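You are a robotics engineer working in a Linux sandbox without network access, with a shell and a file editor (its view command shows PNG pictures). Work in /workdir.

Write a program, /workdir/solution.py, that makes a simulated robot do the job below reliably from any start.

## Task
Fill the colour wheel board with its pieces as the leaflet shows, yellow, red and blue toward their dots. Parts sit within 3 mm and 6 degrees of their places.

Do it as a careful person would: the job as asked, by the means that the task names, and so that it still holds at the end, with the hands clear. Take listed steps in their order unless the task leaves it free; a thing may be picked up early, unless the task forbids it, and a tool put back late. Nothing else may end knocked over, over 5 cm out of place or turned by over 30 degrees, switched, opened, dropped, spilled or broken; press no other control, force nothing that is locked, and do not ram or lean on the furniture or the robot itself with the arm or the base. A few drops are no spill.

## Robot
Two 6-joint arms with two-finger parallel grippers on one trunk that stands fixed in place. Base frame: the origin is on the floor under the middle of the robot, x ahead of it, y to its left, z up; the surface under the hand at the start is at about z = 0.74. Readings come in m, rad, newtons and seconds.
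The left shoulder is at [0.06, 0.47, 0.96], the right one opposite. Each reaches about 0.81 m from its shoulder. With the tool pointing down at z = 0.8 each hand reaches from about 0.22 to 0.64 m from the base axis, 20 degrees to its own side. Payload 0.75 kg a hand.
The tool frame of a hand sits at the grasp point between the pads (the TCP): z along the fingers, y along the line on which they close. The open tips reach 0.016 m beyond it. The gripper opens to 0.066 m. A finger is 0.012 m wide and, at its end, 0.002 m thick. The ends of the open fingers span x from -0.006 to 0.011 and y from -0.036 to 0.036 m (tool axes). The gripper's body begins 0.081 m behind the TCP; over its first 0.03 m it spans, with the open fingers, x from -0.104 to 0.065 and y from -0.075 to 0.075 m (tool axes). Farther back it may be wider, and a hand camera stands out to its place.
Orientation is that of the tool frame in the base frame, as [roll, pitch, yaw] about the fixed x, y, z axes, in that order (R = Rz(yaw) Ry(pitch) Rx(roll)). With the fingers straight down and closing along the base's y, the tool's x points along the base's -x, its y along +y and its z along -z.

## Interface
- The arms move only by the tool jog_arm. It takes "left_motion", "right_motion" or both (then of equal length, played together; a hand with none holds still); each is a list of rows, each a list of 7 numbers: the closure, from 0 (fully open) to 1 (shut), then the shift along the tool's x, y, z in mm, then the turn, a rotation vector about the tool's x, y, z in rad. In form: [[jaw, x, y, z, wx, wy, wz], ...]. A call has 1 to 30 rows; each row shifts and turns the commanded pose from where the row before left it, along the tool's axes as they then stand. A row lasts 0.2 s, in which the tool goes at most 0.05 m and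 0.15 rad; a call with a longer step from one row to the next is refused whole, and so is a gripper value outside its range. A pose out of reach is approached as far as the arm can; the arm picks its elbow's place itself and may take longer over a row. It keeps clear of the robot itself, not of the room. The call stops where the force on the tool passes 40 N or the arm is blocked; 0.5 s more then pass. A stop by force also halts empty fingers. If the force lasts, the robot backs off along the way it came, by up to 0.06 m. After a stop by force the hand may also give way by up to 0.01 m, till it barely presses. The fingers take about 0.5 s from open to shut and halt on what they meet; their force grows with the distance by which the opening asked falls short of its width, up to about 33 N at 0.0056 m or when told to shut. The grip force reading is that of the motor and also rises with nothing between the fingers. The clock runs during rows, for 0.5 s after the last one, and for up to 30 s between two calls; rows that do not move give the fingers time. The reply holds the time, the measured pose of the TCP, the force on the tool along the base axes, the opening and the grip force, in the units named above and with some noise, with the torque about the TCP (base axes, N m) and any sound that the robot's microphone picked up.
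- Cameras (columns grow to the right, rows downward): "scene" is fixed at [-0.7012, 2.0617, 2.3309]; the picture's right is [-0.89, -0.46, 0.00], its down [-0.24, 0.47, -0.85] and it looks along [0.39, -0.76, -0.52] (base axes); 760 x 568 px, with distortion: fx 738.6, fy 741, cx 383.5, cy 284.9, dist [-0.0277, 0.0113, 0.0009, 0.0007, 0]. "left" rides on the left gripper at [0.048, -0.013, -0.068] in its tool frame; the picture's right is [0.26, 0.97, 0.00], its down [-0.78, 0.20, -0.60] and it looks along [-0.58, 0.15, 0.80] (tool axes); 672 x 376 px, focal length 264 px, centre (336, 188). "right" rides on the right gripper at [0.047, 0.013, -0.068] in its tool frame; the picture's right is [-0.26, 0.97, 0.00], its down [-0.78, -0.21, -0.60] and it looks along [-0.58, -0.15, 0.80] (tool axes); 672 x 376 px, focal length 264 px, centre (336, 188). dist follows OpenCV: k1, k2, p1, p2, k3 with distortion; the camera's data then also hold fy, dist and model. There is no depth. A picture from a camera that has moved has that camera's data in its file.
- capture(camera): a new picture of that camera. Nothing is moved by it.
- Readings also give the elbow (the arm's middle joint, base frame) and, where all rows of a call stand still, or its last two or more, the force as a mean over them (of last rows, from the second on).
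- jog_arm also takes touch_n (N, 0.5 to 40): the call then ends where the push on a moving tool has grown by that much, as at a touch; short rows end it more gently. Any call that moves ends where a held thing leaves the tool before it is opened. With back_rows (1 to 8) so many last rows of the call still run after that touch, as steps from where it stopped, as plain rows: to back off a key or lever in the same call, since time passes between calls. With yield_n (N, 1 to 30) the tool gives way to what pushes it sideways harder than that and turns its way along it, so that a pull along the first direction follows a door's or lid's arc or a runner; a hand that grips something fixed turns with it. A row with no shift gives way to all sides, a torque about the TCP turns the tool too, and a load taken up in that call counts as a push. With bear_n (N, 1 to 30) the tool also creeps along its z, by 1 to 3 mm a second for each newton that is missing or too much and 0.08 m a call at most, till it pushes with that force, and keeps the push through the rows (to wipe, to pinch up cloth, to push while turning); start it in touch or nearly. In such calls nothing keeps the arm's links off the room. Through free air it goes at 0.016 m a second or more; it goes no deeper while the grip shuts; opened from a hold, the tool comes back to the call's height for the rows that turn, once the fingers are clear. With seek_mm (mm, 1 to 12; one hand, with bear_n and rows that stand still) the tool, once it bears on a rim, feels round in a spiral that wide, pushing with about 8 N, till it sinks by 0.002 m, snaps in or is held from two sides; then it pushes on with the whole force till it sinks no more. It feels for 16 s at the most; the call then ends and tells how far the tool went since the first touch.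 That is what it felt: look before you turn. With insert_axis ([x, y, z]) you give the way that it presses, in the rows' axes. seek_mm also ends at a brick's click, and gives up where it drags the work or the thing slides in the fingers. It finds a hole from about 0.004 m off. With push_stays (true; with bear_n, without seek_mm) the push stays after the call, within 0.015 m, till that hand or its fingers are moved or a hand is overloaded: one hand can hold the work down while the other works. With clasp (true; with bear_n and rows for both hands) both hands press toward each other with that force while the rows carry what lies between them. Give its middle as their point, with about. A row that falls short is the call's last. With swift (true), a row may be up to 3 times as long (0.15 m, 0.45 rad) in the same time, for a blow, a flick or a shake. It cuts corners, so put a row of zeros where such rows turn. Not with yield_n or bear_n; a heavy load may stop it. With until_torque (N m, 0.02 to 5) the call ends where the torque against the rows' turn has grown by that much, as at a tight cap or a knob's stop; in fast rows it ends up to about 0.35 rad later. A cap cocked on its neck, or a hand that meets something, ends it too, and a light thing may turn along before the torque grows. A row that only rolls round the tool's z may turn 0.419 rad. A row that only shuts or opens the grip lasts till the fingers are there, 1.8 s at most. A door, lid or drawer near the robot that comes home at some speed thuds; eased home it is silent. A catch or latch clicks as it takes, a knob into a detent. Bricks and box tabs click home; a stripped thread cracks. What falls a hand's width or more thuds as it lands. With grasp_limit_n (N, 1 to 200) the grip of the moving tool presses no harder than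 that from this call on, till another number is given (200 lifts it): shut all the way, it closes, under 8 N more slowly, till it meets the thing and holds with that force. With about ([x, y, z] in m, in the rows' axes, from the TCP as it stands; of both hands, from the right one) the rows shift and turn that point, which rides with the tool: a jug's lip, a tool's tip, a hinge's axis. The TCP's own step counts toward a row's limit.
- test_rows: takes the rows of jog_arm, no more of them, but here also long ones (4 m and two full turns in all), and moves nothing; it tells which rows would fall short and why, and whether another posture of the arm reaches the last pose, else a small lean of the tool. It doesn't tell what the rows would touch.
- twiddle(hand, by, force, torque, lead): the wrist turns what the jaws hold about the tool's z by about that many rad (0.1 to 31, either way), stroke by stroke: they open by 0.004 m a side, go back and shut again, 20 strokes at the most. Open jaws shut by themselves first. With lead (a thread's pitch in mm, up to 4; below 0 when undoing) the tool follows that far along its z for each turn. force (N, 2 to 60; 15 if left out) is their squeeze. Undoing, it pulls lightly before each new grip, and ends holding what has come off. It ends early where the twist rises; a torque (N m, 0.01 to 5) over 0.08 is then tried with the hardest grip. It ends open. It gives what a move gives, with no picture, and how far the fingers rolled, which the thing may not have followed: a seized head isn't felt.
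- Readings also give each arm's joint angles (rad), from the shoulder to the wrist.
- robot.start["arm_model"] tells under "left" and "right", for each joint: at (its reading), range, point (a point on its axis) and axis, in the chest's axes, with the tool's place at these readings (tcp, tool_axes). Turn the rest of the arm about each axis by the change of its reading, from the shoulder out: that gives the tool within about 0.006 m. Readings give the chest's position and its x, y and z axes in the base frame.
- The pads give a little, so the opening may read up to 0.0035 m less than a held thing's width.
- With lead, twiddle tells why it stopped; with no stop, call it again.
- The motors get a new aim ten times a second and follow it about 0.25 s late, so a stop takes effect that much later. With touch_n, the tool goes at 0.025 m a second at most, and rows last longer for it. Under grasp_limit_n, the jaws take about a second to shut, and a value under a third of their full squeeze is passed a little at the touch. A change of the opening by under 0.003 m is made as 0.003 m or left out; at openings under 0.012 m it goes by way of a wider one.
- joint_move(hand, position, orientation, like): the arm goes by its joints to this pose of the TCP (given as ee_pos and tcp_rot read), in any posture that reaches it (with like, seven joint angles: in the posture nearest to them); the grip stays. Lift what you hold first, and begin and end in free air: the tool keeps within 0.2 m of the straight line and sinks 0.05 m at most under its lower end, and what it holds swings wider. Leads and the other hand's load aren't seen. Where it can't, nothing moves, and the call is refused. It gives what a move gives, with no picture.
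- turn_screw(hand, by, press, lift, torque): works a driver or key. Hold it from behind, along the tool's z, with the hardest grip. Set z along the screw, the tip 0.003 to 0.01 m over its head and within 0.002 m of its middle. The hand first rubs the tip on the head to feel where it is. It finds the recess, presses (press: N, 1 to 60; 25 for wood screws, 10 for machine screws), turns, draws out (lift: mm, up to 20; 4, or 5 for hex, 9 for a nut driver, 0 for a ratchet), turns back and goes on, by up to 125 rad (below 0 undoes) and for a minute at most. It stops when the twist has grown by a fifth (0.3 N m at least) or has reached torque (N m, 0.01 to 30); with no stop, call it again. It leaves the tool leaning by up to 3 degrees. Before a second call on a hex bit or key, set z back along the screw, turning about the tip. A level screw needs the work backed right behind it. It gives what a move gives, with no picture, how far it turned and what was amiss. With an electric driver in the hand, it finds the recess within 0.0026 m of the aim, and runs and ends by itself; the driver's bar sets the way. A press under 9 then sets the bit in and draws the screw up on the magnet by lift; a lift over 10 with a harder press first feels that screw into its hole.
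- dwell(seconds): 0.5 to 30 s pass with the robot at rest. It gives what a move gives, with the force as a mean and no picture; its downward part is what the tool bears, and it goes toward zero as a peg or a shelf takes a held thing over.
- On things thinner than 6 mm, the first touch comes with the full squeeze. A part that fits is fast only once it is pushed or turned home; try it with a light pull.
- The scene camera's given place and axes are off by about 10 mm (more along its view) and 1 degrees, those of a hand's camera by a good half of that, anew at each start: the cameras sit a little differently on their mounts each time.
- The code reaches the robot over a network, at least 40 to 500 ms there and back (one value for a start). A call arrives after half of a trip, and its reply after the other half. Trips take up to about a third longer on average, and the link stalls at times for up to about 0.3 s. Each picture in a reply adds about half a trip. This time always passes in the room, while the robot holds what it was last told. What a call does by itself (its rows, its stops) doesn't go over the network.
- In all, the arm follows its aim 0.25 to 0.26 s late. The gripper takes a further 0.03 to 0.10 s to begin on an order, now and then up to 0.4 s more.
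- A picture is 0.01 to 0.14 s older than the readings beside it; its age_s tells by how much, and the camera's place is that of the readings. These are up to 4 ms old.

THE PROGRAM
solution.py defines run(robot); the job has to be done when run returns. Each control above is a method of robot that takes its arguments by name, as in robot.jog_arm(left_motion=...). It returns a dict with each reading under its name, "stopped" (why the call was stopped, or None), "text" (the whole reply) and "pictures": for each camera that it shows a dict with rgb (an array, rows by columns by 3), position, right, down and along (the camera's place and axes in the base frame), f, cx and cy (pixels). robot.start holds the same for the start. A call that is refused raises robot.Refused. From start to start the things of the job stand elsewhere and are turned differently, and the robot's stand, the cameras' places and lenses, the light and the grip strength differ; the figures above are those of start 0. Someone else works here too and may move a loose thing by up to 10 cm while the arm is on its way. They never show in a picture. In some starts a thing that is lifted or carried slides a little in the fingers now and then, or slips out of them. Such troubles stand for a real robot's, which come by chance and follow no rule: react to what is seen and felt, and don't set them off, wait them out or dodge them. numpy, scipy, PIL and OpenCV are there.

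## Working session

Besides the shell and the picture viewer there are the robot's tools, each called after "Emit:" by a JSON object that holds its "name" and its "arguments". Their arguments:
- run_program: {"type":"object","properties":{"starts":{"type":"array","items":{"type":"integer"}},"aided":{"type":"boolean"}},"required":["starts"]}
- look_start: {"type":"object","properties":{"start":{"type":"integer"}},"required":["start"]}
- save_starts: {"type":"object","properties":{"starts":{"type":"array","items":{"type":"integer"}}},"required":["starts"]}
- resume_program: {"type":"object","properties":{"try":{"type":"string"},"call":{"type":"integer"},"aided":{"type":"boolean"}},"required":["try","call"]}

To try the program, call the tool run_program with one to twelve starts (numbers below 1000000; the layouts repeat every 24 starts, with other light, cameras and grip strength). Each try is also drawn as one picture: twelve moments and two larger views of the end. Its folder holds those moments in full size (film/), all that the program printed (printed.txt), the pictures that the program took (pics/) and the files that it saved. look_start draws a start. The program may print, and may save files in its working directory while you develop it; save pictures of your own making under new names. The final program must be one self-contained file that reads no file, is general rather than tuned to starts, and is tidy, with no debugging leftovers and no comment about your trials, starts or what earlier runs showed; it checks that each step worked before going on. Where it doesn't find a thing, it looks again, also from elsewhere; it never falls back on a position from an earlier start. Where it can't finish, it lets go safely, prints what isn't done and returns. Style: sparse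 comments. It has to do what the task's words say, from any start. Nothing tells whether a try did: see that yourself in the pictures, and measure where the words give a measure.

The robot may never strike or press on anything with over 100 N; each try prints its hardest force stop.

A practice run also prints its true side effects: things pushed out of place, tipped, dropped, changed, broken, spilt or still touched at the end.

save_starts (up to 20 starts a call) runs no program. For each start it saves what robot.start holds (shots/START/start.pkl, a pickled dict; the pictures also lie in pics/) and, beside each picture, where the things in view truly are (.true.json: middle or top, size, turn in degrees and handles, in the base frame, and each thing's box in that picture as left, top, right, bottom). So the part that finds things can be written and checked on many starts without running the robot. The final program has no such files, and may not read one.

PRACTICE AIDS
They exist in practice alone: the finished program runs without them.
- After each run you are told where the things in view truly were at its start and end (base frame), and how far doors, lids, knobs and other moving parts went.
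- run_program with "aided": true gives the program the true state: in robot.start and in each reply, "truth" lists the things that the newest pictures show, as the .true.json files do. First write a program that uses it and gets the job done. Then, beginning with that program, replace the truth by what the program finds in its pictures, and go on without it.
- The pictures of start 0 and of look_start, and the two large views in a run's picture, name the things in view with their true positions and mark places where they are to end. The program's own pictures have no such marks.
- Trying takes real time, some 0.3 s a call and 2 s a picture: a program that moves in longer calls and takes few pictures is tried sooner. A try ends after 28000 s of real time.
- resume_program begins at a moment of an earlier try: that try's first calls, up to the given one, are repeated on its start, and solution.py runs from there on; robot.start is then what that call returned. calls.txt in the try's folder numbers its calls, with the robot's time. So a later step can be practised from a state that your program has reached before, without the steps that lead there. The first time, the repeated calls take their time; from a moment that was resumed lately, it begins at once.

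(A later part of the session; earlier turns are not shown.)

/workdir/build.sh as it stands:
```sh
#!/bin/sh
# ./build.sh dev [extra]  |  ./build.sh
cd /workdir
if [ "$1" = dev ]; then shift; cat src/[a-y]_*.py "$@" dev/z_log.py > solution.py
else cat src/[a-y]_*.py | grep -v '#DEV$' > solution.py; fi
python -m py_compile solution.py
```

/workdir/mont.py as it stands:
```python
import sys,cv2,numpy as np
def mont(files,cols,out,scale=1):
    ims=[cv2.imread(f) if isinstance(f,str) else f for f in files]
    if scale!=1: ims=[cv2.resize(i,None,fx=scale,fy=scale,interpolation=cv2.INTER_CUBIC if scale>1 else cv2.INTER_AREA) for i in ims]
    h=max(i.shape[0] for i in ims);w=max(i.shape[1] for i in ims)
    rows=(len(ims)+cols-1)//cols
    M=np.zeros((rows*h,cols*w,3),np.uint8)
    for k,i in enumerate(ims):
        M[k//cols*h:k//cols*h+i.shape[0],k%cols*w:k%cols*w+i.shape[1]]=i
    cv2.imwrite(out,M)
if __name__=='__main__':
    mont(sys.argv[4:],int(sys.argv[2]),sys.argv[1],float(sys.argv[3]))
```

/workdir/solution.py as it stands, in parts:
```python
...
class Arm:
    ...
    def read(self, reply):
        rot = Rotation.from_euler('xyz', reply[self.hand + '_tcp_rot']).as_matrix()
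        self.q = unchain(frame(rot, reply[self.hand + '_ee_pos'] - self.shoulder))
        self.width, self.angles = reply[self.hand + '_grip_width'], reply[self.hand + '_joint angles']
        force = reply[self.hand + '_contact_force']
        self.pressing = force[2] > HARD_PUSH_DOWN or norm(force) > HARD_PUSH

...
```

```bash
cd /workdir && ls runs/029_start3261 && grep -n -B7 -A3 SETBACK runs/029_start3261/notes.txt | cut -c1-200 | head -120
```

```text
calls.txt
film
film.png
log.pkl
notes.txt
pics
printed.txt
solution.py
157-274 press [1.6 0.7 2.2] [ 1.9  0.1  0.9 -0.1] []
158-275 press [1.5 0.4 0.7] [ 0.3  0.1  1.2 -0.1] []
159-279 board 0.70/469 160.7 [ 0.3 -0.7 -0.2  0.  -0.  -0.2]
160-279 seated 0.4149 0.8149 [ 0. -0.  0.] 0.8835 [-0.  -0.1 -0.3  1.5 -0.6 -0.1]
161-279 truth ([0.498, -0.081, 0.768], 150.0, 0)
162-279 plan ('yellow', 'segment') left [ 41.6 -49.  310. ] False
163-282 pick 0.49/108 1 True 0.2815 -8.87 [-1.6 -0.8  0.4  0.3 -0.  -0.5]
164:282 SETBACK ('yellow', 'segment') it is not where it was
165-286 recount ('yellow', 'segment') [455.6 403.7] 0.6252
166-286 plan ('yellow', 'segment') left [ 41.8 -49.  310. ] False
167-288 pick 0.68/108 1 True 0.3981 -8.945 [ 1.2 -1.8 -1.3  0.  -0.4  0.7]
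--
179-309 seated -0.1397 0.3856 [0.7 0.2 0.3] 0.6253 [  0.9   2.2   4.6   0.7 -16.2  -1.4]
180-311 board 0.58/246 113.5 [0.3 0.1 0.7 0.  0.  0.2]
181-311 seated 0.005636 0.5165 [ 0.9  0.2 -0.3] 0.6109 [ -0.3   1.6   5.4   1.3 -15.6  -0.9]
182-313 board 0.56/414 139.6 [ 0.5 -0.5  0.3  0.1  0.1 -0.2]
183-313 seated -0.05119 0.3488 [ 2.7  0.7 -0. ] 0.4563 [  0.4   2.9   6.   -1.3 -18.7  -0.3]
184-315 board 0.68/984 335 [ 0.   0.3 -0.1 -0.1 -0.1 -0. ]
185-315 seated -0.2149 0.4591 [ 2.9 -0.2 -0.5] 0.774 [  1.4   1.8   7.3   0.5 -13.8  -2.2]
186:315 SETBACK ('yellow', 'segment') it does not lie as it should in its pocket
187-316 plan ('yellow', 'segment') left [ 74.9 -46.  300. ] True
188-319 pick 0.60/107 1 True 0.6038 -6.098 [ 1.7  0.1 -0.8 -0.8 -0.8 -0.5]
189-324 held 0.60/99 0.6034 [ 0.2 -0.4  0.3 -0.2 -0.2  0.2] 11.8
190-326 held 0.52/99 0.5155 [-0.2  0.3  0.1 -0.9 -0.5  0.6] 11.8
191-327 down [-0.2  0.4  0.6  0.   0.6  0.3]
192-329 plan ('yellow', 'segment') right [ 42. -49.  50.] False
193-332 pick 0.57/108 1 True 0.317 4.692 [-0.  -3.  -0.9  0.4  0.1  0.1]
194:332 SETBACK ('yellow', 'segment') it is not where it was
195-336 recount ('yellow', 'segment') [376.5  13.9] 0.6443
196-336 plan ('yellow', 'segment') left [ 42. -49. 310.] False
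197-339 pick 0.78/107 1 True 0.7829 2.211 [ 2.2 -1.6 -1.2 -0.8 -0.6 -0.4]
--
311-519 truth ([0.545, 0.093, 0.769], 0.0, 0)
312-519 plan ('indigo', 'segment') left [  0.8  10.  320. ] False
313-521 pick 0.78/96 1 True 0.7708 0.4741 [ 0.8  0.4 -1.4  0.3 -0.4  0.3]
314-526 held 0.49/70 0.4929 [ 0.3 -0.4 -0.6 -0.2 -0.2  0.4] 11.6
315-528 held 0.40/67 0.3961 [ 0.5 -0.4 -0.1 -0.1 -0.2 -1.2] 11.6
316-528 board 0.54/448 111 [-0.1  0.8  0.   0.  -0.1 -0.1]
317-530 held 0.26/66 0.2596 [-0.1  0.1 -0.1  0.  -0.   0.2] 11.6
318:530 SETBACK ('indigo', 'segment') it does not sit in the fingers as it did
319-534 held 0.72/69 0.7193 [-0.5  0.3 -0.4  0.1  0.2  1. ] 11.6
320-535 down [-0.1  2.2 -1.7 -0.1 -0.4  0. ]
321-537 plan ('indigo', 'segment') left [  1. -10. 160.] False
--
405-661 seated -0.2103 0.2491 [-0.  -0.1  1. ] 0.5594 [-1.6 -1.6  6.6 11.5 -7.2  0.3]
406-663 board 0.51/423 121.4 [ 0.2 -0.8 -0.1 -0.1 -0.   0.4]
407-663 seated -0.1026 0.3709 [ 0.1 -1.5 -0.6] 0.5735 [-1.6  2.4  6.4 11.9 -7.7  1.4]
408-665 board 0.57/1095 234.2 [-0.  -0.4  0.3  0.1 -0.3  0.2]
409-665 seated -0.2162 0.4241 [-0.1 -0.1  0.2] 0.7403 [-1.3  3.1  5.7 10.4 -8.4  1.7]
410-667 board 0.42/717 101 [ 0.3 -0.6  1.3  0.3  0.3  0.2]
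411-667 seated -0.1153 0.3892 [-0.6 -2.4  0.6] 0.6045 [-1.   1.8  6.2 11.  -7.5  2.8]
412:667 SETBACK ('amber', 'segment') it does not lie as it should in its pocket
413-668 plan ('amber', 'segment') right [  7.2 -43.   90. ] False
414-670 pick 0.69/72 1 True 0.6874 -11.66 [ 0.3 -0.3  0.1  0.3  0.2  0. ]
415-675 held 0.42/81 0.2592 [ 0.  -0.   0.1  0.4 -0.1 -1.6] 11.6
416:675 SETBACK ('amber', 'segment') it does not sit in the fingers as it did
417-678 held 0.47/82 0.309 [-0.   0.3 -0.2  0.5 -0.1 -1.6] 11.6
418-679 down [ 0.2 -1.5 -0.4 -0.3 -0.2  0.1]
419-681 plan ('amber', 'segment') right [  6.1 -36.   70. ] False
--
445-717 seated -0.1528 0.3194 [ 0.6 -0.2  0.8] 0.5723 [-0.5 -0.8  5.6 12.3 -7.6 -0.8]
446-719 board 0.49/483 122.2 [ 0.  -0.6 -0.  -0.1 -0.1  0.3]
447-719 seated -0.08645 0.3644 [ 0.3 -1.2 -0.4] 0.5508 [-1.5  2.1  6.8 11.4 -8.  -0.1]
448-721 board 0.56/1095 230.9 [-0.  -0.5  0.6  0.1 -0.2  0.3]
449-721 seated -0.2107 0.4272 [-0.5  0.8  0. ] 0.7379 [-1.   3.   5.5 10.4 -9.   0.3]
450-723 board 0.43/714 105.6 [ 0.3 -0.2 -0.1 -0.  -0.   0.3]
451-723 seated -0.1721 0.3709 [-1.  -2.3  0.1] 0.643 [-0.8  1.5  6.5 11.3 -8.6  0.1]
452:723 SETBACK ('amber', 'segment') it does not lie as it should in its pocket
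453-724 plan ('amber', 'segment') right [  8.8  25.  230. ] True
454-726 pick 0.71/97 1 True 0.7082 -12.32 [ 0.8  1.2  0.  -0.9 -0.7  0.7]
455-732 held 0.77/46 0.7693 [-0.1  0.1  0.5  0.   0.1  0.1] 11.6
```

```bash
cd /workdir && for r in runs/029_*; do echo $r $(grep -c joint_move $r/calls.txt) $(grep -c SETBACK $r/notes.txt); done; cat dev/end.py; cat dev/z_log.py
```

```text
runs/029_start1444 2 0
runs/029_start2172 2 0
runs/029_start2900 2 0
runs/029_start3140 2 0
runs/029_start3261 9 7
runs/029_start3382 3 1
runs/029_start3503 2 0
runs/029_start3624 3 1
# measure every piece in the last pictures of a try, against the board found in the same picture
import sys; sys.path.insert(0,'dev')
from lib import *
BOARD={0:(445,-100),1:(495,-50),2:(495,0),3:(495,-50),4:(495,50),5:(495,50),6:(545,50),7:(545,-50),8:(445,50),9:(495,0),10:(445,0),11:(495,-50),12:(495,50),13:(495,50),14:(545,0),15:(495,50),16:(495,50),17:(445,100),18:(495,0),19:(495,50),20:(445,0),21:(545,0),22:(395,50),23:(445,-100)}
class A:
    q=np.zeros(6);width=.066
    def __init__(s,hand,pose): s.white=np.ones(3,np.float32);s.mount=nominal_mount(hand);s.T=pose@inv(s.mount)
    def tool(s,q): return s.T
tiles=[]
for run in sys.argv[1:]:
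    n=int(run.split('start')[1]); B=flat((*np.array(BOARD[n%24])*MM,BOARD_Z),0)
    placed={nm:Thing(nm[1],seat(nm)) for nm in ORDER}; res=[]
    for f in sorted(glob.glob(f'runs/{run}/pics/*.png'))[-4:]:
        p=json.load(open(f[:-4]+'.json')); p['rgb']=cv2.imread(f)[...,::-1]
        v=View(p,A(f[:-4].split('_')[-1],picpose(p))); mask=v.free(); g=inv(v.pose)@B
        if not .15<norm(g[:3,3])<.3: continue
        pts=np.vstack([apply(seat(nm),TOP_POINTS[nm[1]][::max(1,len(TOP_POINTS[nm[1]])//12)][:12]) for nm in ORDER]); want=np.repeat([np.exp(1j*HUE[nm[0]]*DEG) for nm in ORDER],12)
        ch=chroma_of(v.im); unit=ch/(abs(ch)+.1)*mask; rng=np.random.default_rng(0); P=g[None]
        for sc in (1,.5,.25,.12):
            P=np.resize(P,(2500,4,4))@twist(sc*rng.normal(size=(2500,6))*[.015,.015,.01,.03,.03,.06]); uv=v.project(P,pts)
            u=v.sample(np.float32(unit.real),uv)+1j*v.sample(np.float32(unit.imag),uv)
            P=P[np.argsort(-(abs(u)*np.exp(-(np.angle(u/want)/.2)**2)).sum(1))[:25]]
        fit=max((Fit(v,s,board_model(v,s,mask,placed),[.01]*3+[3*DEG]*3,(8,6,4,3,2,2)) for s in P[:3]),key=lambda f:f.support)
        fit=Fit(v,fit.pose,board_model(v,fit.pose,mask,placed),[.01]*3+[3*DEG]*3,(3,2,2))
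        if fit.score<.35: continue
        off={}
        for nm in ORDER:
            m=mask.copy(); pl=fit.pose@seat(nm)
            for o in ORDER:
                if o!=nm: v.cover(m,fit.pose@seat(o),KNOB_HULL)
            if v.sample(m,v.project(pl,TOP_POINTS[nm[1]])).mean()<.7: continue
            s=Sighting(nm[1],fit_piece(v,nm[1],pl,m,[2*MM,2*MM,.1*MM,.1*DEG,.1*DEG,2*DEG],(6,4,3,2,2),THICK-POCKET),m)
            if s.score>.3: off[nm]=np.r_[(untwist(inv(pl)@s.fit.pose)*DEVS)[[0,1,5]],hue_gap(s.hue,HUE[nm[0]])]
        res.append((len(off)+fit.score,v,fit,off))
    med={nm:np.median([r[3][nm] for r in res if nm in r[3]],0) for nm in ORDER if any(nm in r[3] for r in res)}
    print(n,'views',len(res),'measured',len(med),'worst mm %.1f deg %.1f hue %.0f'%(max(norm(m[:2]) for m in med.values()),max(abs(m[2]) for m in med.values()),max(m[3] for m in med.values())),
          'green',med.get(ORDER[0],np.zeros(0))[:3].round(1),'violet',med.get(ORDER[1],np.zeros(0))[:3].round(1),[nm for nm in ORDER if nm not in med])
    _,v,fit,_=max(res,key=lambda r:r[0]); a=np.linspace(.128,-.128,375)
    im=np.uint8(np.clip(v.sample(v.im,v.project(fit.pose,lift(np.stack(np.meshgrid(a,a,indexing='ij'),-1),THICK-POCKET)))[...,::-1],0,255)).copy()
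    for nm in ORDER: cv2.polylines(im,[np.int32((.128-apply(seat(nm),lift(OUTLINE[nm[1]]))[:,1::-1])/.256*374*16)],True,(255,255,255),1,cv2.LINE_AA,4)
    cv2.putText(im,str(n),(3,16),0,.55,(0,0,0),2); tiles.append(im)
while len(tiles)%4: tiles.append(tiles[0]*0)
cv2.imwrite('v/a.png',np.vstack([np.hstack(tiles[i:i+4]) for i in range(0,len(tiles),4)]))


import pickle as _pk, time as _tm
np.set_printoptions(suppress=True, linewidth=200, precision=2)
def _pack(r):
    return dict(r, pictures={c: dict(p, rgb=cv2.imencode('.png', np.asarray(p['rgb']))[1]) for c, p in (r.get('pictures') or {}).items()})
class _Rec:
    def __init__(s, robot):
        s._r = robot; s.start = robot.start; s.Refused = robot.Refused; s.log = [('start', {}, _pack(robot.start))]; s.time = 0; s.truth = {}
        s._see(robot.start)
    def _see(s, r):
        s.time = r.get('time', s.time)
        for t in r.get('truth') or []: s.truth[t['name']] = t
    def __getattr__(s, name):
        def call(**kw):
            try: r = getattr(s._r, name)(**kw)
            except s.Refused as e:
                s.log.append((name, kw, str(e))); raise
            s._see(r); s.log.append((name, kw, _pack(r)))
            if r.get('stopped'): print('STOP', len(s.log) - 1, r['stopped'])
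            return r
        return call
    def save(s):
        _pk.dump(s.log, open('log.pkl', 'wb'))
_run = run
def run(robot):
    global REC
    REC = _Rec(robot); t0 = _tm.time()
    try: _run(REC)
    finally:
        REC.save(); print('calls', len(REC.log), 'sim', REC.time, 'real', round(_tm.time() - t0), 'cpu', round(_tm.process_time()), 'MB', __import__('resource').getrusage(0).ru_maxrss // 1024)
_NOTES = open('notes.txt', 'w')
def note(tag, fit=None, *a):
    k = len(REC.log) - 1
    s = f'{k} {tag} ' + (f'{fit.score:.2f}/{fit.count} ' if fit else '') + ' '.join(str(np.round(x, 1)) if isinstance(x, np.ndarray) else f'{x:.4g}' if isinstance(x, float) else str(x) for x in a)
    print(s, file=_NOTES, flush=True)
DEVS = np.array([1e3, 1e3, 1e3, 57.3, 57.3, 57.3])
def truth_of(name):
    t = REC.truth.get(' '.join(name)); return t and (t['centre'], t['yaw'], t['tilt'])
```

```bash
cd /workdir && ./build.sh && wc solution.py && grep -n -i -E "DEV|note\(|truth|open\(|pickle|imwrite|start ?[0-9]|trial" solution.py; awk 'length>125{print FILENAME": "FNR": "length}' solution.py; python -m pyflakes solution.py 2>&1 | head; python - <<'E'
import re,ast,collections
s=open('solution.py').read()
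t=ast.parse(s)
names=collections.Counter(re.findall(r'[A-Za-z_]\w*',s))
print([n.name for n in ast.walk(t) if isinstance(n,(ast.FunctionDef,ast.ClassDef)) and names[n.name]<2])
print([n.id for n in ast.walk(t) if isinstance(n,ast.Name) and isinstance(n.ctx,ast.Store) and names[n.id]<2])
print([n.attr for n in ast.walk(t) if isinstance(n,ast.Attribute) and isinstance(n.ctx,ast.Store) and names[n.attr]<2])
E
grep -n '#' solution.py | cut -c1-170; cp solution.py dev/final_v7.py
```

```text
 1706 10967 84780 solution.py
python3.13: No module named pyflakes
['run']
[]
[]
17:# The board's frame lies in its top face, x toward the yellow dot.
22:# A piece's frame lies in its top face, z along the knob, x away from the board's middle.
32:# Clockwise from the yellow dot, 30 degrees apart, with the hue of each paint.
127:# ---------------------------------------------------------------- pictures
254:        # Where the picture is burnt out, a missing edge says little.
333:# ---------------------------------------------------------------- pieces
360:    # Light thrown back by the wood tints the sides.
406:        # Warm paints look redder in the shade.
543:    # A level triangle can only be held up by the walls on its outer side.
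550:# ---------------------------------------------------------------- board
617:# ---------------------------------------------------------------- arms
625:# A joint sags under the arm's weight and sticks short of its aim; SPRING is its stiffness in N m per rad.
628:# Force readings that are more than the joints' friction, in N.
631:# How far an arm may differ from its model: joint zeros, sag, turn and shift of the camera, place of the shoulder.
750:            # A row that falls short ends the call as a stop does.
835:# ---------------------------------------------------------------- the scene
1027:# ---------------------------------------------------------------- planning
1043:# Tool poses in a piece's frame that pinch its knob; the more the hand leans, the higher it takes it.
1046:# A piece goes in toe first: tipped, short of its place, and deep enough to be led there by the pocket's walls.
1058:# At the edge of an arm's reach it is let go while its heel is still a little above the floor.
1148:# ---------------------------------------------------------------- the job
1172:    # Moving about
1212:    # Finding things
1352:    # Planning
1380:        # After a setback another grasp is preferred.
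1394:    # Handling
1443:        # The fingers have drawn the knob into their middle and set it upright between them.
1528:            # The hexagon has play, so its pieces are set straight just above its floor.
1645:        # A piece that has used up its tries gets as many again after the others of its step.
```

Emit:
{"name": "run_program", "arguments": {"starts": [4800,4875,4950,5025,5100,5175,5250,5325]}}

```text
start 4800: the program ran to its end; ended at 916 s after 560 calls; force stops 0; side effects: none; picture: runs/030_start4800/film.png
truly, at the start (base frame, m): yellow segment middle [0.341, 0.282, 0.752], turned 23.0 degrees; amber segment middle [0.29, 0.178, 0.753], turned 89.0 degrees; orange segment middle [0.425, 0.08, 0.752], turned 87.0 degrees; vermilion segment middle [0.315, -0.532, 0.753], turned 128.0 degrees; red segment middle [0.633, -0.383, 0.752], turned 105.0 degrees; magenta segment middle [0.339, -0.263, 0.753], turned -25.0 degrees; violet segment middle [0.281, -0.434, 0.752], turned 145.0 degrees; indigo segment middle [0.316, 0.343, 0.753], turned 170.0 degrees; blue segment middle [0.428, -0.258, 0.752], turned -168.0 degrees; turquoise segment middle [0.413, 0.196, 0.753], turned -111.0 degrees; green segment middle [0.462, -0.567, 0.752], turned -51.0 degrees; lime segment middle [0.331, 0.029, 0.753], turned 31.0 degrees; yellow kite middle [0.519, 0.2, 0.752], turned -87.0 degrees; red kite middle [0.476, 0.3, 0.752], turned 103.0 degrees; blue kite middle [0.506, 0.057, 0.752], turned -137.0 degrees; orange triangle middle [0.519, -0.424, 0.752], turned 4.0 degrees
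truly, at the end (base frame, m): yellow segment middle [0.538, -0.1, 0.768], turned -90.0 degrees; amber segment middle [0.526, -0.146, 0.769], turned -120.0 degrees; orange segment middle [0.492, -0.18, 0.768], turned -150.0 degrees; vermilion segment middle [0.445, -0.193, 0.769], turned 180.0 degrees; red segment middle [0.398, -0.18, 0.768], turned 150.0 degrees; magenta segment middle [0.364, -0.146, 0.769], turned 120.0 degrees; violet segment middle [0.352, -0.1, 0.768], turned 90.0 degrees; indigo segment middle [0.365, -0.053, 0.769], turned 60.0 degrees; blue segment middle [0.399, -0.019, 0.768], turned 30.0 degrees; turquoise segment middle [0.445, -0.007, 0.769], turned 0.0 degrees; green segment middle [0.492, -0.019, 0.768], turned -30.0 degrees; lime segment middle [0.526, -0.054, 0.769], turned -61.0 degrees; yellow kite middle [0.482, -0.1, 0.768], turned -89.0 degrees; red kite middle [0.427, -0.131, 0.768], turned 150.0 degrees; blue kite middle [0.426, -0.068, 0.768], turned 30.0 degrees; orange triangle middle [0.472, -0.147, 0.768], turned -150.0 degrees
All 18 pieces lie in their places.

start 4875: the program ran to its end; ended at 1085 s after 614 calls; force stops 0; side effects: none; picture: runs/030_start4875/film.png
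truly, at the start (base frame, m): yellow segment middle [0.351, 0.303, 0.752], turned 136.0 degrees; amber segment middle [0.382, 0.144, 0.753], turned -139.0 degrees; orange segment middle [0.475, 0.128, 0.752], turned -99.0 degrees; vermilion segment middle [0.388, 0.058, 0.753], turned -149.0 degrees; red segment middle [0.529, -0.304, 0.752], turned 91.0 degrees; magenta segment middle [0.309, -0.381, 0.753], turned -145.0 degrees; violet segment middle [0.389, -0.415, 0.752], turned 69.0 degrees; indigo segment middle [0.545, 0.35, 0.753], turned -154.0 degrees; blue segment middle [0.381, -0.314, 0.752], turned -110.0 degrees; turquoise segment middle [0.375, 0.401, 0.753], turned -5.0 degrees; green segment middle [0.561, -0.522, 0.752], turned -75.0 degrees; lime segment middle [0.49, 0.271, 0.753], turned -82.0 degrees; yellow kite middle [0.629, 0.216, 0.752], turned -98.0 degrees; red kite middle [0.649, 0.331, 0.752], turned 61.0 degrees; blue kite middle [0.594, 0.092, 0.752], turned 13.0 degrees; orange triangle middle [0.497, -0.42, 0.752], turned -8.0 degrees
truly, at the end (base frame, m): yellow segment middle [0.589, -0.05, 0.768], turned -90.0 degrees; amber segment middle [0.576, -0.096, 0.769], turned -120.0 degrees; vermilion segment middle [0.495, -0.143, 0.769], turned 180.0 degrees; red segment middle [0.448, -0.13, 0.768], turned 150.0 degrees; magenta segment middle [0.415, -0.097, 0.769], turned 120.0 degrees; violet segment middle [0.402, -0.05, 0.768], turned 90.0 degrees; indigo segment middle [0.415, -0.003, 0.769], turned 60.0 degrees; blue segment middle [0.449, 0.031, 0.768], turned 30.0 degrees; turquoise segment middle [0.495, 0.043, 0.769], turned 0.0 degrees; green segment middle [0.541, 0.031, 0.768], turned -30.0 degrees; lime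 segment middle [0.575, -0.004, 0.769], turned -60.0 degrees; yellow kite middle [0.531, -0.049, 0.768], turned -90.0 degrees; red kite middle [0.477, -0.082, 0.768], turned 150.0 degrees; blue kite middle [0.477, -0.019, 0.768], turned 31.0 degrees; orange triangle middle [0.522, -0.097, 0.768], turned -150.0 degrees; violet triangle middle [0.441, -0.05, 0.768], turned 90.0 degrees
All 18 pieces lie in their places.

start 4950: the program ran to its end; ended at 1166 s after 651 calls; force stops 0; side effects: none; picture: runs/030_start4950/film.png
truly, at the start (base frame, m): yellow segment middle [0.514, 0.345, 0.752], turned 127.0 degrees; amber segment middle [0.399, 0.024, 0.753], turned 25.0 degrees; orange segment middle [0.416, 0.183, 0.752], turned -152.0 degrees; vermilion segment middle [0.755, -0.319, 0.753], turned -139.0 degrees; red segment middle [0.433, -0.128, 0.752], turned 80.0 degrees; magenta segment middle [0.434, -0.206, 0.753], turned 3.0 degrees; violet segment middle [0.442, -0.418, 0.752], turned -73.0 degrees; indigo segment middle [0.573, 0.48, 0.753], turned 119.0 degrees; blue segment middle [0.525, -0.105, 0.752], turned -147.0 degrees; turquoise segment middle [0.497, 0.445, 0.753], turned -137.0 degrees; green segment middle [0.637, -0.41, 0.752], turned -119.0 degrees; lime segment middle [0.419, 0.342, 0.753], turned 68.0 degrees; yellow kite middle [0.597, 0.344, 0.752], turned 170.0 degrees; red kite middle [0.729, 0.398, 0.752], turned -173.0 degrees; blue kite middle [0.605, 0.209, 0.752], turned -145.0 degrees; orange triangle middle [0.522, -0.323, 0.752], turned 156.0 degrees
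truly, at the end (base frame, m): yellow segment middle [0.638, 0.05, 0.768], turned -90.0 degrees; amber segment middle [0.625, 0.004, 0.769], turned -120.0 degrees; orange segment middle [0.592, -0.03, 0.768], turned -150.0 degrees; vermilion segment middle [0.545, -0.043, 0.769], turned 180.0 degrees; red segment middle [0.498, -0.03, 0.768], turned 150.0 degrees; magenta segment middle [0.465, 0.003, 0.769], turned 120.0 degrees; violet segment middle [0.452, 0.05, 0.768], turned 90.0 degrees; indigo segment middle [0.465, 0.096, 0.769], turned 60.0 degrees; blue segment middle [0.498, 0.13, 0.768], turned 30.0 degrees; turquoise segment middle [0.545, 0.143, 0.769], turned 0.0 degrees; green segment middle [0.592, 0.131, 0.768], turned -30.0 degrees; lime segment middle [0.626, 0.097, 0.769], turned -60.0 degrees; yellow kite middle [0.581, 0.049, 0.768], turned -90.0 degrees; red kite middle [0.526, 0.018, 0.768], turned 149.0 degrees; blue kite middle [0.526, 0.081, 0.768], turned 30.0 degrees; orange triangle middle [0.572, 0.003, 0.768], turned -150.0 degrees
Violet triangle: it does not lie as it did.
Red kite: it is not where it was.
All 18 pieces lie in their places.

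start 5025: the program ran to its end; ended at 1200 s after 608 calls; force stops 0; side effects: none; picture: runs/030_start5025/film.png
truly, at the start (base frame, m): yellow segment middle [0.566, 0.298, 0.752], turned 103.0 degrees; amber segment middle [0.511, 0.178, 0.753], turned -114.0 degrees; orange segment middle [0.375, -0.137, 0.752], turned -171.0 degrees; vermilion segment middle [0.367, -0.207, 0.753], turned 91.0 degrees; red segment middle [0.363, -0.295, 0.752], turned -59.0 degrees; magenta segment middle [0.458, -0.461, 0.753], turned 33.0 degrees; violet segment middle [0.347, -0.383, 0.752], turned -52.0 degrees; indigo segment middle [0.441, 0.286, 0.753], turned -4.0 degrees; blue segment middle [0.456, -0.165, 0.752], turned 3.0 degrees; turquoise segment middle [0.366, 0.092, 0.753], turned 18.0 degrees; green segment middle [0.492, -0.384, 0.752], turned 169.0 degrees; lime segment middle [0.58, 0.23, 0.753], turned -5.0 degrees; yellow kite middle [0.688, 0.28, 0.752], turned 101.0 degrees; red kite middle [0.359, 0.393, 0.752], turned 119.0 degrees; blue kite middle [0.554, 0.437, 0.752], turned -82.0 degrees; orange triangle middle [0.596, -0.413, 0.752], turned 134.0 degrees
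truly, at the end (base frame, m): yellow segment middle [0.588, 0.0, 0.768], turned -90.0 degrees; vermilion segment middle [0.495, -0.093, 0.769], turned -180.0 degrees; red segment middle [0.448, -0.081, 0.768], turned 150.0 degrees; magenta segment middle [0.415, -0.047, 0.769], turned 120.0 degrees; violet segment middle [0.402, 0.0, 0.768], turned 90.0 degrees; indigo segment middle [0.415, 0.047, 0.769], turned 60.0 degrees; blue segment middle [0.449, 0.08, 0.768], turned 30.0 degrees; turquoise segment middle [0.495, 0.093, 0.769], turned 0.0 degrees; green segment middle [0.542, 0.08, 0.768], turned -30.0 degrees; lime segment middle [0.575, 0.047, 0.769], turned -60.0 degrees; yellow kite middle [0.532, 0.0, 0.768], turned -90.0 degrees; red kite middle [0.476, -0.032, 0.768], turned 150.0 degrees; blue kite middle [0.476, 0.031, 0.768], turned 30.0 degrees; orange triangle middle [0.522, -0.047, 0.768], turned -150.0 degrees; violet triangle middle [0.44, 0.0, 0.768], turned 90.0 degrees; green triangle middle [0.522, 0.047, 0.768], turned -30.0 degrees
All 18 pieces lie in their places.

start 5100: the program ran to its end; ended at 1131 s after 598 calls; force stops 0; side effects: none; picture: runs/030_start5100/film.png
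truly, at the start (base frame, m): yellow segment middle [0.696, 0.373, 0.752], turned -93.0 degrees; amber segment middle [0.35, 0.295, 0.753], turned -106.0 degrees; orange segment middle [0.421, 0.232, 0.752], turned -109.0 degrees; vermilion segment middle [0.449, -0.383, 0.753], turned -72.0 degrees; red segment middle [0.369, -0.301, 0.752], turned 88.0 degrees; magenta segment middle [0.353, -0.056, 0.753], turned -82.0 degrees; violet segment middle [0.481, -0.466, 0.752], turned -2.0 degrees; indigo segment middle [0.354, 0.494, 0.753], turned 98.0 degrees; blue segment middle [0.428, -0.108, 0.752], turned -2.0 degrees; turquoise segment middle [0.368, 0.398, 0.753], turned -92.0 degrees; green segment middle [0.679, -0.419, 0.752], turned 52.0 degrees; lime segment middle [0.439, 0.445, 0.753], turned -10.0 degrees; yellow kite middle [0.433, 0.322, 0.752], turned 1.0 degrees; red kite middle [0.526, 0.404, 0.752], turned -103.0 degrees; blue kite middle [0.57, 0.252, 0.752], turned -139.0 degrees; orange triangle middle [0.531, -0.307, 0.752], turned 2.0 degrees
truly, at the end (base frame, m): yellow segment middle [0.588, 0.05, 0.768], turned -90.0 degrees; amber segment middle [0.575, 0.003, 0.769], turned -120.0 degrees; orange segment middle [0.541, -0.031, 0.768], turned -150.0 degrees; vermilion segment middle [0.495, -0.043, 0.769], turned 180.0 degrees; red segment middle [0.449, -0.031, 0.768], turned 150.0 degrees; magenta segment middle [0.414, 0.004, 0.769], turned 120.0 degrees; violet segment middle [0.402, 0.05, 0.768], turned 90.0 degrees; indigo segment middle [0.414, 0.096, 0.769], turned 60.0 degrees; blue segment middle [0.448, 0.13, 0.768], turned 30.0 degrees; turquoise segment middle [0.495, 0.143, 0.769], turned 0.0 degrees; green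 segment middle [0.542, 0.13, 0.768], turned -30.0 degrees; lime segment middle [0.576, 0.096, 0.769], turned -60.0 degrees; yellow kite middle [0.531, 0.05, 0.768], turned -90.0 degrees; red kite middle [0.476, 0.019, 0.768], turned 150.0 degrees; blue kite middle [0.477, 0.082, 0.768], turned 30.0 degrees; orange triangle middle [0.523, 0.003, 0.768], turned -150.0 degrees
Magenta segment: it does not lie as it should in its pocket.
All 18 pieces lie in their places.

start 5175: the program ran to its end; ended at 889 s after 518 calls; force stops 0; side effects: none; picture: runs/030_start5175/film.png
truly, at the start (base frame, m): yellow segment middle [0.427, 0.387, 0.752], turned -127.0 degrees; amber segment middle [0.35, 0.313, 0.753], turned -57.0 degrees; orange segment middle [0.607, 0.227, 0.752], turned -89.0 degrees; vermilion segment middle [0.324, -0.044, 0.753], turned 76.0 degrees; red segment middle [0.383, -0.166, 0.752], turned 44.0 degrees; magenta segment middle [0.485, -0.103, 0.753], turned 42.0 degrees; violet segment middle [0.61, -0.093, 0.752], turned 96.0 degrees; indigo segment middle [0.469, 0.193, 0.753], turned 4.0 degrees; blue segment middle [0.356, -0.419, 0.752], turned -180.0 degrees; turquoise segment middle [0.427, 0.486, 0.753], turned -101.0 degrees; green segment middle [0.477, -0.207, 0.752], turned 59.0 degrees; lime segment middle [0.346, 0.494, 0.753], turned -22.0 degrees; yellow kite middle [0.634, 0.363, 0.752], turned -102.0 degrees; red kite middle [0.527, 0.433, 0.752], turned -108.0 degrees; blue kite middle [0.537, 0.331, 0.752], turned 167.0 degrees; orange triangle middle [0.708, -0.293, 0.752], turned 36.0 degrees
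truly, at the end (base frame, m): yellow segment middle [0.588, 0.05, 0.768], turned -90.0 degrees; amber segment middle [0.575, 0.003, 0.769], turned -120.0 degrees; orange segment middle [0.542, -0.03, 0.768], turned -150.0 degrees; vermilion segment middle [0.495, -0.043, 0.769], turned 180.0 degrees; red segment middle [0.449, -0.031, 0.768], turned 150.0 degrees; violet segment middle [0.402, 0.05, 0.768], turned 90.0 degrees; indigo segment middle [0.414, 0.096, 0.769], turned 60.0 degrees; blue segment middle [0.449, 0.131, 0.768], turned 30.0 degrees; turquoise segment middle [0.495, 0.143, 0.769], turned 0.0 degrees; green segment middle [0.542, 0.13, 0.768], turned -30.0 degrees; lime segment middle [0.576, 0.096, 0.769], turned -60.0 degrees; yellow kite middle [0.532, 0.051, 0.768], turned -91.0 degrees; red kite middle [0.477, 0.018, 0.768], turned 150.0 degrees; blue kite middle [0.477, 0.081, 0.768], turned 30.0 degrees; orange triangle middle [0.523, 0.004, 0.768], turned -150.0 degrees; violet triangle middle [0.44, 0.05, 0.768], turned 90.0 degrees
All 18 pieces lie in their places.

start 5250: the program ran to its end; ended at 1472 s after 766 calls; force stops 0; side effects: none; picture: runs/030_start5250/film.png
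truly, at the start (base frame, m): yellow segment middle [0.516, 0.413, 0.752], turned -47.0 degrees; amber segment middle [0.37, 0.078, 0.753], turned 38.0 degrees; orange segment middle [0.679, 0.423, 0.752], turned -169.0 degrees; vermilion segment middle [0.457, -0.149, 0.753], turned 87.0 degrees; red segment middle [0.591, -0.355, 0.752], turned 99.0 degrees; magenta segment middle [0.363, -0.267, 0.753], turned -100.0 degrees; violet segment middle [0.663, -0.327, 0.752], turned 105.0 degrees; indigo segment middle [0.446, 0.294, 0.753], turned -62.0 degrees; blue segment middle [0.376, -0.186, 0.752], turned 170.0 degrees; turquoise segment middle [0.34, 0.186, 0.753], turned 40.0 degrees; green segment middle [0.465, -0.462, 0.752], turned -52.0 degrees; lime segment middle [0.339, -0.05, 0.753], turned -156.0 degrees; yellow kite middle [0.467, 0.19, 0.752], turned 65.0 degrees; red kite middle [0.573, 0.152, 0.752], turned 127.0 degrees; blue kite middle [0.331, 0.284, 0.752], turned -104.0 degrees; orange triangle middle [0.588, -0.114, 0.752], turned 68.0 degrees
truly, at the end (base frame, m): yellow segment middle [0.576, 0.046, 0.768], turned -60.0 degrees; amber segment middle [0.588, 0.0, 0.769], turned -90.0 degrees; orange segment middle [0.542, -0.081, 0.768], turned -150.0 degrees; vermilion segment middle [0.495, -0.093, 0.769], turned -180.0 degrees; red segment middle [0.448, -0.081, 0.768], turned 150.0 degrees; magenta segment middle [0.415, -0.047, 0.769], turned 120.0 degrees; violet segment middle [0.402, 0.0, 0.768], turned 90.0 degrees; indigo segment middle [0.415, 0.047, 0.769], turned 60.0 degrees; blue segment middle [0.449, 0.081, 0.768], turned 30.0 degrees; turquoise segment middle [0.495, 0.093, 0.769], turned 0.0 degrees; green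 segment middle [0.542, 0.08, 0.768], turned -30.0 degrees; lime segment middle [0.339, -0.05, 0.753], turned -156.0 degrees; yellow kite middle [0.532, 0.0, 0.768], turned -90.0 degrees; red kite middle [0.477, -0.032, 0.768], turned 151.0 degrees; blue kite middle [0.477, 0.032, 0.768], turned 30.0 degrees; orange triangle middle [0.523, -0.047, 0.768], turned -150.0 degrees
Amber segment: no grasp is in reach.
Amber segment: it was not found.
Amber segment: it was not found.
Amber segment: it was not found.
Amber segment: it was not found.
Amber segment: it was not found.
Not in their places: amber segment

start 5325: the program ran to its end; ended at 1065 s after 612 calls; force stops 0; side effects: none; picture: runs/030_start5325/film.png
truly, at the start (base frame, m): yellow segment middle [0.458, 0.403, 0.752], turned 42.0 degrees; amber segment middle [0.65, 0.124, 0.753], turned 177.0 degrees; orange segment middle [0.569, 0.287, 0.752], turned 121.0 degrees; vermilion segment middle [0.354, -0.411, 0.753], turned -43.0 degrees; red segment middle [0.46, -0.216, 0.752], turned 81.0 degrees; magenta segment middle [0.403, -0.054, 0.753], turned 132.0 degrees; violet segment middle [0.46, -0.493, 0.752], turned 102.0 degrees; indigo segment middle [0.47, 0.227, 0.753], turned -69.0 degrees; blue segment middle [0.635, -0.141, 0.752], turned -160.0 degrees; turquoise segment middle [0.394, 0.301, 0.753], turned 133.0 degrees; green segment middle [0.409, -0.323, 0.752], turned 84.0 degrees; lime segment middle [0.417, 0.069, 0.753], turned -99.0 degrees; yellow kite middle [0.662, 0.292, 0.752], turned -99.0 degrees; red kite middle [0.609, 0.431, 0.752], turned 103.0 degrees; blue kite middle [0.565, 0.187, 0.752], turned 26.0 degrees; orange triangle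 middle [0.53, -0.411, 0.752], turned 104.0 degrees
truly, at the end (base frame, m): yellow segment middle [0.638, 0.0, 0.768], turned -91.0 degrees; amber segment middle [0.626, -0.047, 0.769], turned -120.0 degrees; orange segment middle [0.591, -0.081, 0.768], turned -150.0 degrees; vermilion segment middle [0.545, -0.093, 0.769], turned 180.0 degrees; red segment middle [0.498, -0.081, 0.768], turned 150.0 degrees; magenta segment middle [0.464, -0.046, 0.769], turned 120.0 degrees; violet segment middle [0.452, 0.0, 0.768], turned 90.0 degrees; indigo segment middle [0.465, 0.047, 0.769], turned 60.0 degrees; blue segment middle [0.498, 0.08, 0.768], turned 30.0 degrees; turquoise segment middle [0.545, 0.093, 0.769], turned 0.0 degrees; green segment middle [0.591, 0.081, 0.768], turned -30.0 degrees; lime segment middle [0.626, 0.046, 0.769], turned -60.0 degrees; yellow kite middle [0.581, 0.001, 0.768], turned -90.0 degrees; red kite middle [0.526, -0.031, 0.768], turned 150.0 degrees; blue kite middle [0.526, 0.032, 0.768], turned 30.0 degrees; orange triangle middle [0.573, -0.047, 0.768], turned -150.0 degrees
All 18 pieces lie in their places.
```

View /workdir/runs/030_start5250/film.png

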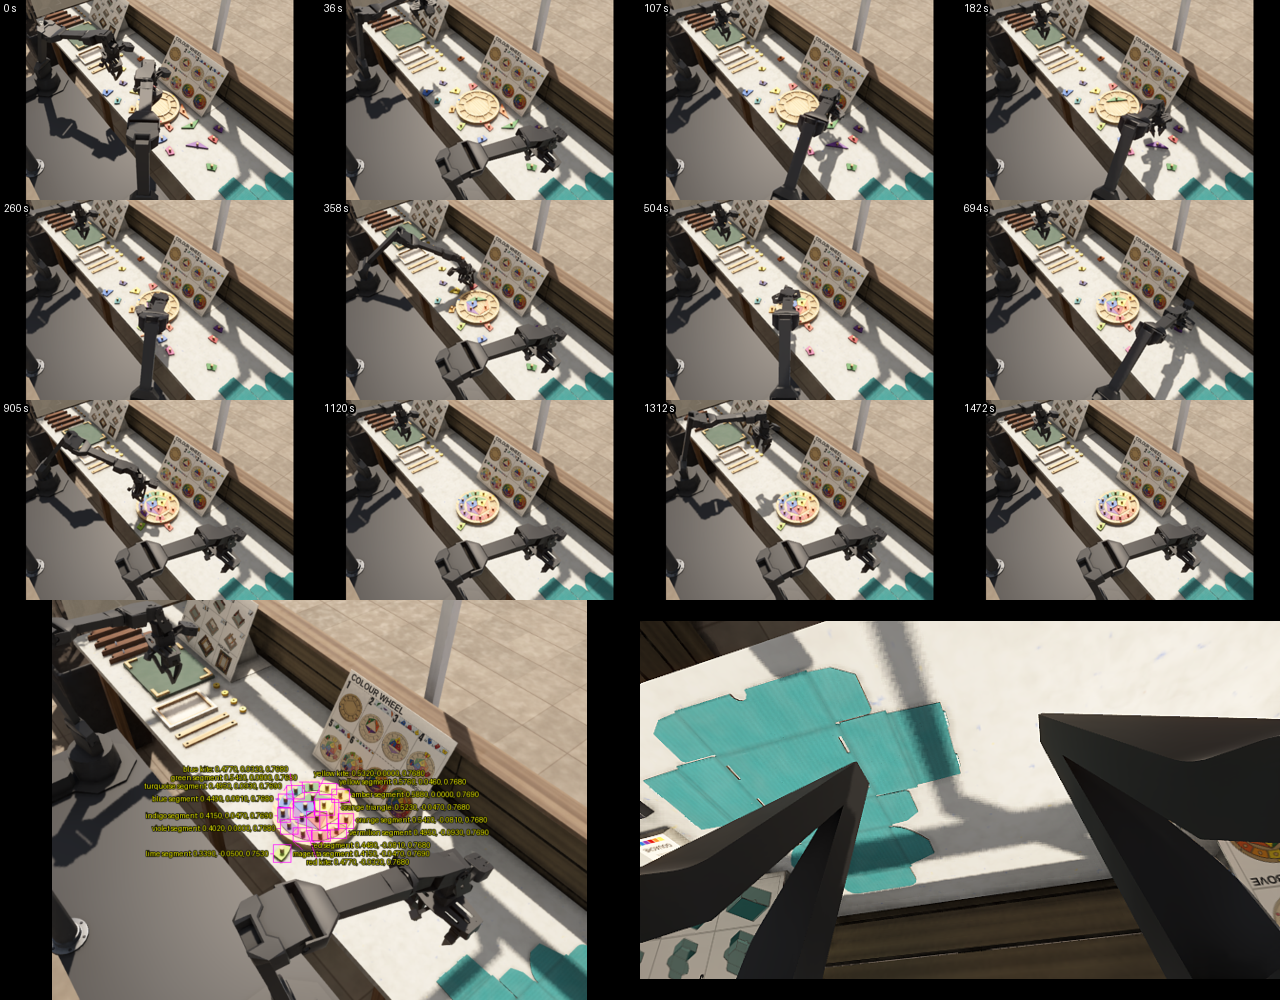

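```bash
cd /workdir && head -60 runs/030_start5250/calls.txt | cut -c1-100 && ls runs/030_start5250/pics | head -50 && cat dev/surv.py dev/lib.py dev/cap.py dev/seq.py
```

```text
1 0.9 s joint_move
2 1.8 s joint_move
3 5.8 s jog_arm
4 8.6 s jog_arm
5 9.0 s capture
6 12.1 s jog_arm
7 12.3 s capture
8 18.0 s jog_arm
9 18.2 s capture
10 22.1 s jog_arm
11 22.3 s capture
12 24.6 s jog_arm
13 24.9 s capture
14 27.1 s jog_arm
15 27.4 s capture
16 31.3 s jog_arm
17 31.5 s capture
18 33.8 s jog_arm
19 34.0 s capture
20 36.3 s jog_arm
21 36.5 s capture
22 40.6 s jog_arm
23 45.1 s jog_arm
24 45.3 s capture
25 48.8 s jog_arm
26 49.0 s capture
27 54.9 s jog_arm
28 55.1 s capture
29 58.9 s jog_arm
30 59.1 s capture
31 61.4 s jog_arm
32 61.6 s capture
33 63.9 s jog_arm
34 64.1 s capture
35 68.0 s jog_arm
36 68.2 s capture
37 70.5 s jog_arm
38 70.7 s capture
39 73.0 s jog_arm
40 73.2 s capture
41 107.5 s jog_arm
42 107.7 s capture
43 110.1 s jog_arm
44 111.4 s jog_arm
45 112.5 s jog_arm
46 114.7 s jog_arm
47 114.9 s capture
48 120.2 s jog_arm
49 125.3 s jog_arm
50 125.5 s capture
51 127.5 s jog_arm
52 128.6 s jog_arm
53 129.8 s jog_arm
54 135.6 s jog_arm
55 140.4 s jog_arm
56 140.6 s capture
57 142.9 s jog_arm
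58 144.3 s jog_arm
59 146.4 s jog_arm
60 146.6 s capture
000_left.json
000_left.png
000_right.json
000_right.png
000_scene.json
000_scene.png
006_left.json
006_left.png
009_left.json
009_left.png
012_left.json
012_left.png
014_left.json
014_left.png
017_left.json
017_left.png
019_left.json
019_left.png
022_left.json
022_left.png
024_left.json
024_left.png
027_left.json
027_left.png
031_right.json
031_right.png
033_right.json
033_right.png
036_right.json
036_right.png
038_right.json
038_right.png
041_right.json
041_right.png
043_right.json
043_right.png
046_right.json
046_right.png
048_right.json
048_right.png
051_right.json
051_right.png
054_right.json
054_right.png
060_right.json
060_right.png
064_right.json
064_right.png
071_left.json
071_left.png
"""python dev/surv.py SRC_THAT_RAN SRC_TO_TEST RUN...   replay the survey moves with the first, judge with the second"""
import sys, pickle, cv2, numpy as np, glob, os
def load(d):
    g = {}; exec(''.join(l for f in sorted(glob.glob(f'/workdir/{d}/[a-y]_*.py')) for l in open(f) if not l.rstrip().endswith('#DEV')), g); return g
G = load(sys.argv[1]); globals().update({k: v for k, v in G.items() if not k.startswith('__')})
np.set_printoptions(suppress=True, linewidth=200, precision=1)
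def dec(p): return dict(p, rgb=cv2.imdecode(p['rgb'], 1))
class Ref(Exception): pass
def views_of(run):
    """All survey pictures, with the arms' readings, without replaying the moves."""
    L = pickle.load(open(f'/workdir/runs/{run}/log.pkl', 'rb'))
    last = int([l for l in open(f'/workdir/runs/{run}/notes.txt') if ' survey ' in l][0].split()[0])
    class R:
        Refused = Ref; start = dict(L[0][2], pictures={c: dec(p) for c, p in L[0][2]['pictures'].items()})
        def joint_move(s, **kw): raise Ref()
    job = Job(R()); out = []
    for k in range(1, last + 1):
        name, kw, r = L[k]
        if name == 'capture':
            arm = job.arms[kw['camera'] == 'right']; v = View(dec(r['pictures'][arm.hand]), arm); v.k = k; out.append(v)
        else:
            for arm in job.arms: arm.read(r)
    truth = {t['name']: t for e in L[:last + 1] for t in (e[2].get('truth') or [])} if True else {}
    return job, out, truth, L
def prepare(job, views):
    job.board = Thing('board', flat(rough_board(job.views), 0)); job.landmarks = [job.board]
    close, wide = [], job.views[:2]
    for arm in dict.fromkeys(v.arm for v in views):
        mine = [v for v in views if v.arm is arm]
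        close += mine[:3]; wide += mine[3:]
        arm.seat = inv(fit_fingers([v for v in close + wide if v.arm is arm]).pose @ frame(pos=-FINGERTIP)); arm.assume(arm.errors)
    return close, wide
def overlay(view, pose, text):
    im = np.uint8(np.clip(view.im[..., ::-1], 0, 255)).copy()
    if pose is not None:
        for u in view.project(pose, np.vstack([POCKET_EDGES[0], BOARD_HULL[:36]])): cv2.circle(im, tuple(np.int32(np.clip(u, -999, 9999) * 4)), 3, (255, 0, 0), -1, cv2.LINE_AA, 2)
    cv2.putText(im, text, (5, 370), 0, .7, (0, 0, 255), 2); return im
if __name__ == '__main__':
    for run in sys.argv[2:]:
        job, views, truth, L = views_of(run); close, wide = prepare(job, views)
        seen, sb = {}, G['search_board']
        def spy(view, *a):
            f = sb(view, *a)
            if f and (view not in seen or f.support > seen[view].support): seen[view] = f
            return f
        G['search_board'] = spy
        try: job.find_board(close + wide)
        except Setback as e: print(e)
        G['search_board'] = sb
        print(run, len(job.board.records), job.board.pose[:2, 3] * 1e3, round(yaw_of(job.board.pose) / DEG, 1), ' '.join(f'{v.arm.hand[0]}{f.score:.2f}/{f.support:.0f}' for v, f in seen.items()))
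        ims = [cv2.resize(overlay(v, seen[v].pose if v in seen else None, f'{v.k}{v.arm.hand[0]} {seen[v].score if v in seen else 0:.2f}'), (504, 282), interpolation=cv2.INTER_AREA) for v in close]
        cv2.imwrite('v/a.png', np.vstack([np.hstack(ims[:3]), np.hstack(ims[3:6])]))
        del L
import sys,glob,pickle,json,time
sys.path.insert(0,'/workdir');sys.path.insert(0,'/workdir/dev')
from mont import mont
exec(compile(''.join(open(f).read() for f in sorted(glob.glob('/workdir/src/[a-y]_*.py'))),'/workdir/dev/_all.py','exec'))
open('/workdir/dev/_all.py','w').write(''.join(open(f).read() for f in sorted(glob.glob('/workdir/src/[a-y]_*.py'))))
np.set_printoptions(suppress=True,linewidth=200,precision=2)
def picpose(pic): return frame(Rotation.from_matrix(np.stack([pic['right'],pic['down'],pic['along']],1)).as_matrix(),pic['position'])
def canvas(v,sc=1): return cv2.resize(np.uint8(np.clip(v.im[...,::-1],0,255)),None,fx=sc,fy=sc,interpolation=cv2.INTER_CUBIC)
def poly(im,v,T,P,col=(0,0,0),sc=1):
    cv2.polylines(im,[np.int32(((v.project(T,P)+.5)*sc-.5)*16)],True,col,1,cv2.LINE_AA,4)
def dots(im,uv,col=(255,0,0),sc=1):
    for u in uv:
        if abs(u).max()<2000: cv2.circle(im,tuple(np.int32(((u+.5)*sc-.5)*16)),12,col,-1,cv2.LINE_AA,4)
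def text(im,s,uv,col=(0,0,0),sc=1): cv2.putText(im,s,tuple(np.int32(np.clip(uv*sc,-999,9999))),0,.4,col,1,cv2.LINE_AA)
def load(run):
    L=pickle.load(open(f'/workdir/runs/{run}/log.pkl','rb'))
    for n,kw,r in L:
        if isinstance(r,dict):
            for p in (r.get('pictures') or {}).values():
                if np.ndim(p['rgb'])<3: p['rgb']=cv2.imdecode(p['rgb'],1)
    return L
class Refused(Exception): pass
class End(BaseException): pass
class Replay:
    Refused=Refused
    def __init__(s,run):
        s.L=load(run);s.start=s.L[0][2];s.k=0;s.truth={}
    def _next(s,name):
        s.k+=1
        if s.k>=len(s.L) or s.L[s.k][0]!=name: raise End(s.k)
        r=s.L[s.k][2]
        for t in r.get('truth') or []: s.truth[t['name']]=t
        return r
    def capture(s,**kw): return s._next('capture')
    def joint_move(s,**kw): return s._next('joint_move')
    def jog_arm(s,**kw): return s._next('jog_arm')
DEVS = np.array([1e3, 1e3, 1e3, 57.3, 57.3, 57.3])
def truth_of(name): return None
def note(*a): pass
"""python dev/cap.py RUN call call ...  montage of the pictures of these capture calls (final-build runs)"""
import sys, os, cv2, numpy as np
run = 'runs/' + sys.argv[1]
caps = [int(l.split()[0]) for l in open(run + '/calls.txt') if 'capture' in l]
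pics = sorted(p for p in os.listdir(run + '/pics') if p.endswith('png') and not p.startswith('000'))
m = dict(zip(caps, pics))
if len(sys.argv) == 2:
    print(m); sys.exit()
ims = []
for c in map(int, sys.argv[2:]):
    im = cv2.imread(f'{run}/pics/{m[c]}')
    cv2.putText(im, f'{c} {m[c]}', (5, 18), 0, .6, (0, 0, 255), 2)
    ims.append(im)
while len(ims) % 2: ims.append(ims[0] * 0)
cv2.imwrite('v/a.png', np.vstack([np.hstack(ims[i:i + 2]) for i in range(0, len(ims), 2)]))
print(len(caps), len(pics))
"""python dev/seq.py RUN [from to]  small montage of all pictures of a final-build run"""
import sys, os, cv2, numpy as np
run = 'runs/' + sys.argv[1]
caps = [int(l.split()[0]) for l in open(run + '/calls.txt') if 'capture' in l]
pics = sorted(p for p in os.listdir(run + '/pics') if p.endswith('png') and not p.startswith('000'))
lo, hi = (int(a) for a in sys.argv[2:4]) if len(sys.argv) > 2 else (0, 9999)
w = int(sys.argv[4]) if len(sys.argv) > 4 else 168
cols = 1512 // w
ims = []
for c, p in zip(caps, pics):
    if lo <= c <= hi:
        im = cv2.imread(f'{run}/pics/{p}')[:260, 110:560]
        im = cv2.resize(im, (w, w * 260 // 450), interpolation=cv2.INTER_AREA)
        cv2.putText(im, f'{c}{p[4]}', (2, 12), 0, .45, (0, 0, 255), 2)
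        ims.append(im)
while len(ims) % cols: ims.append(ims[0] * 0)
cv2.imwrite('v/a.png', np.vstack([np.hstack(ims[i:i + cols]) for i in range(0, len(ims), cols)]))
```

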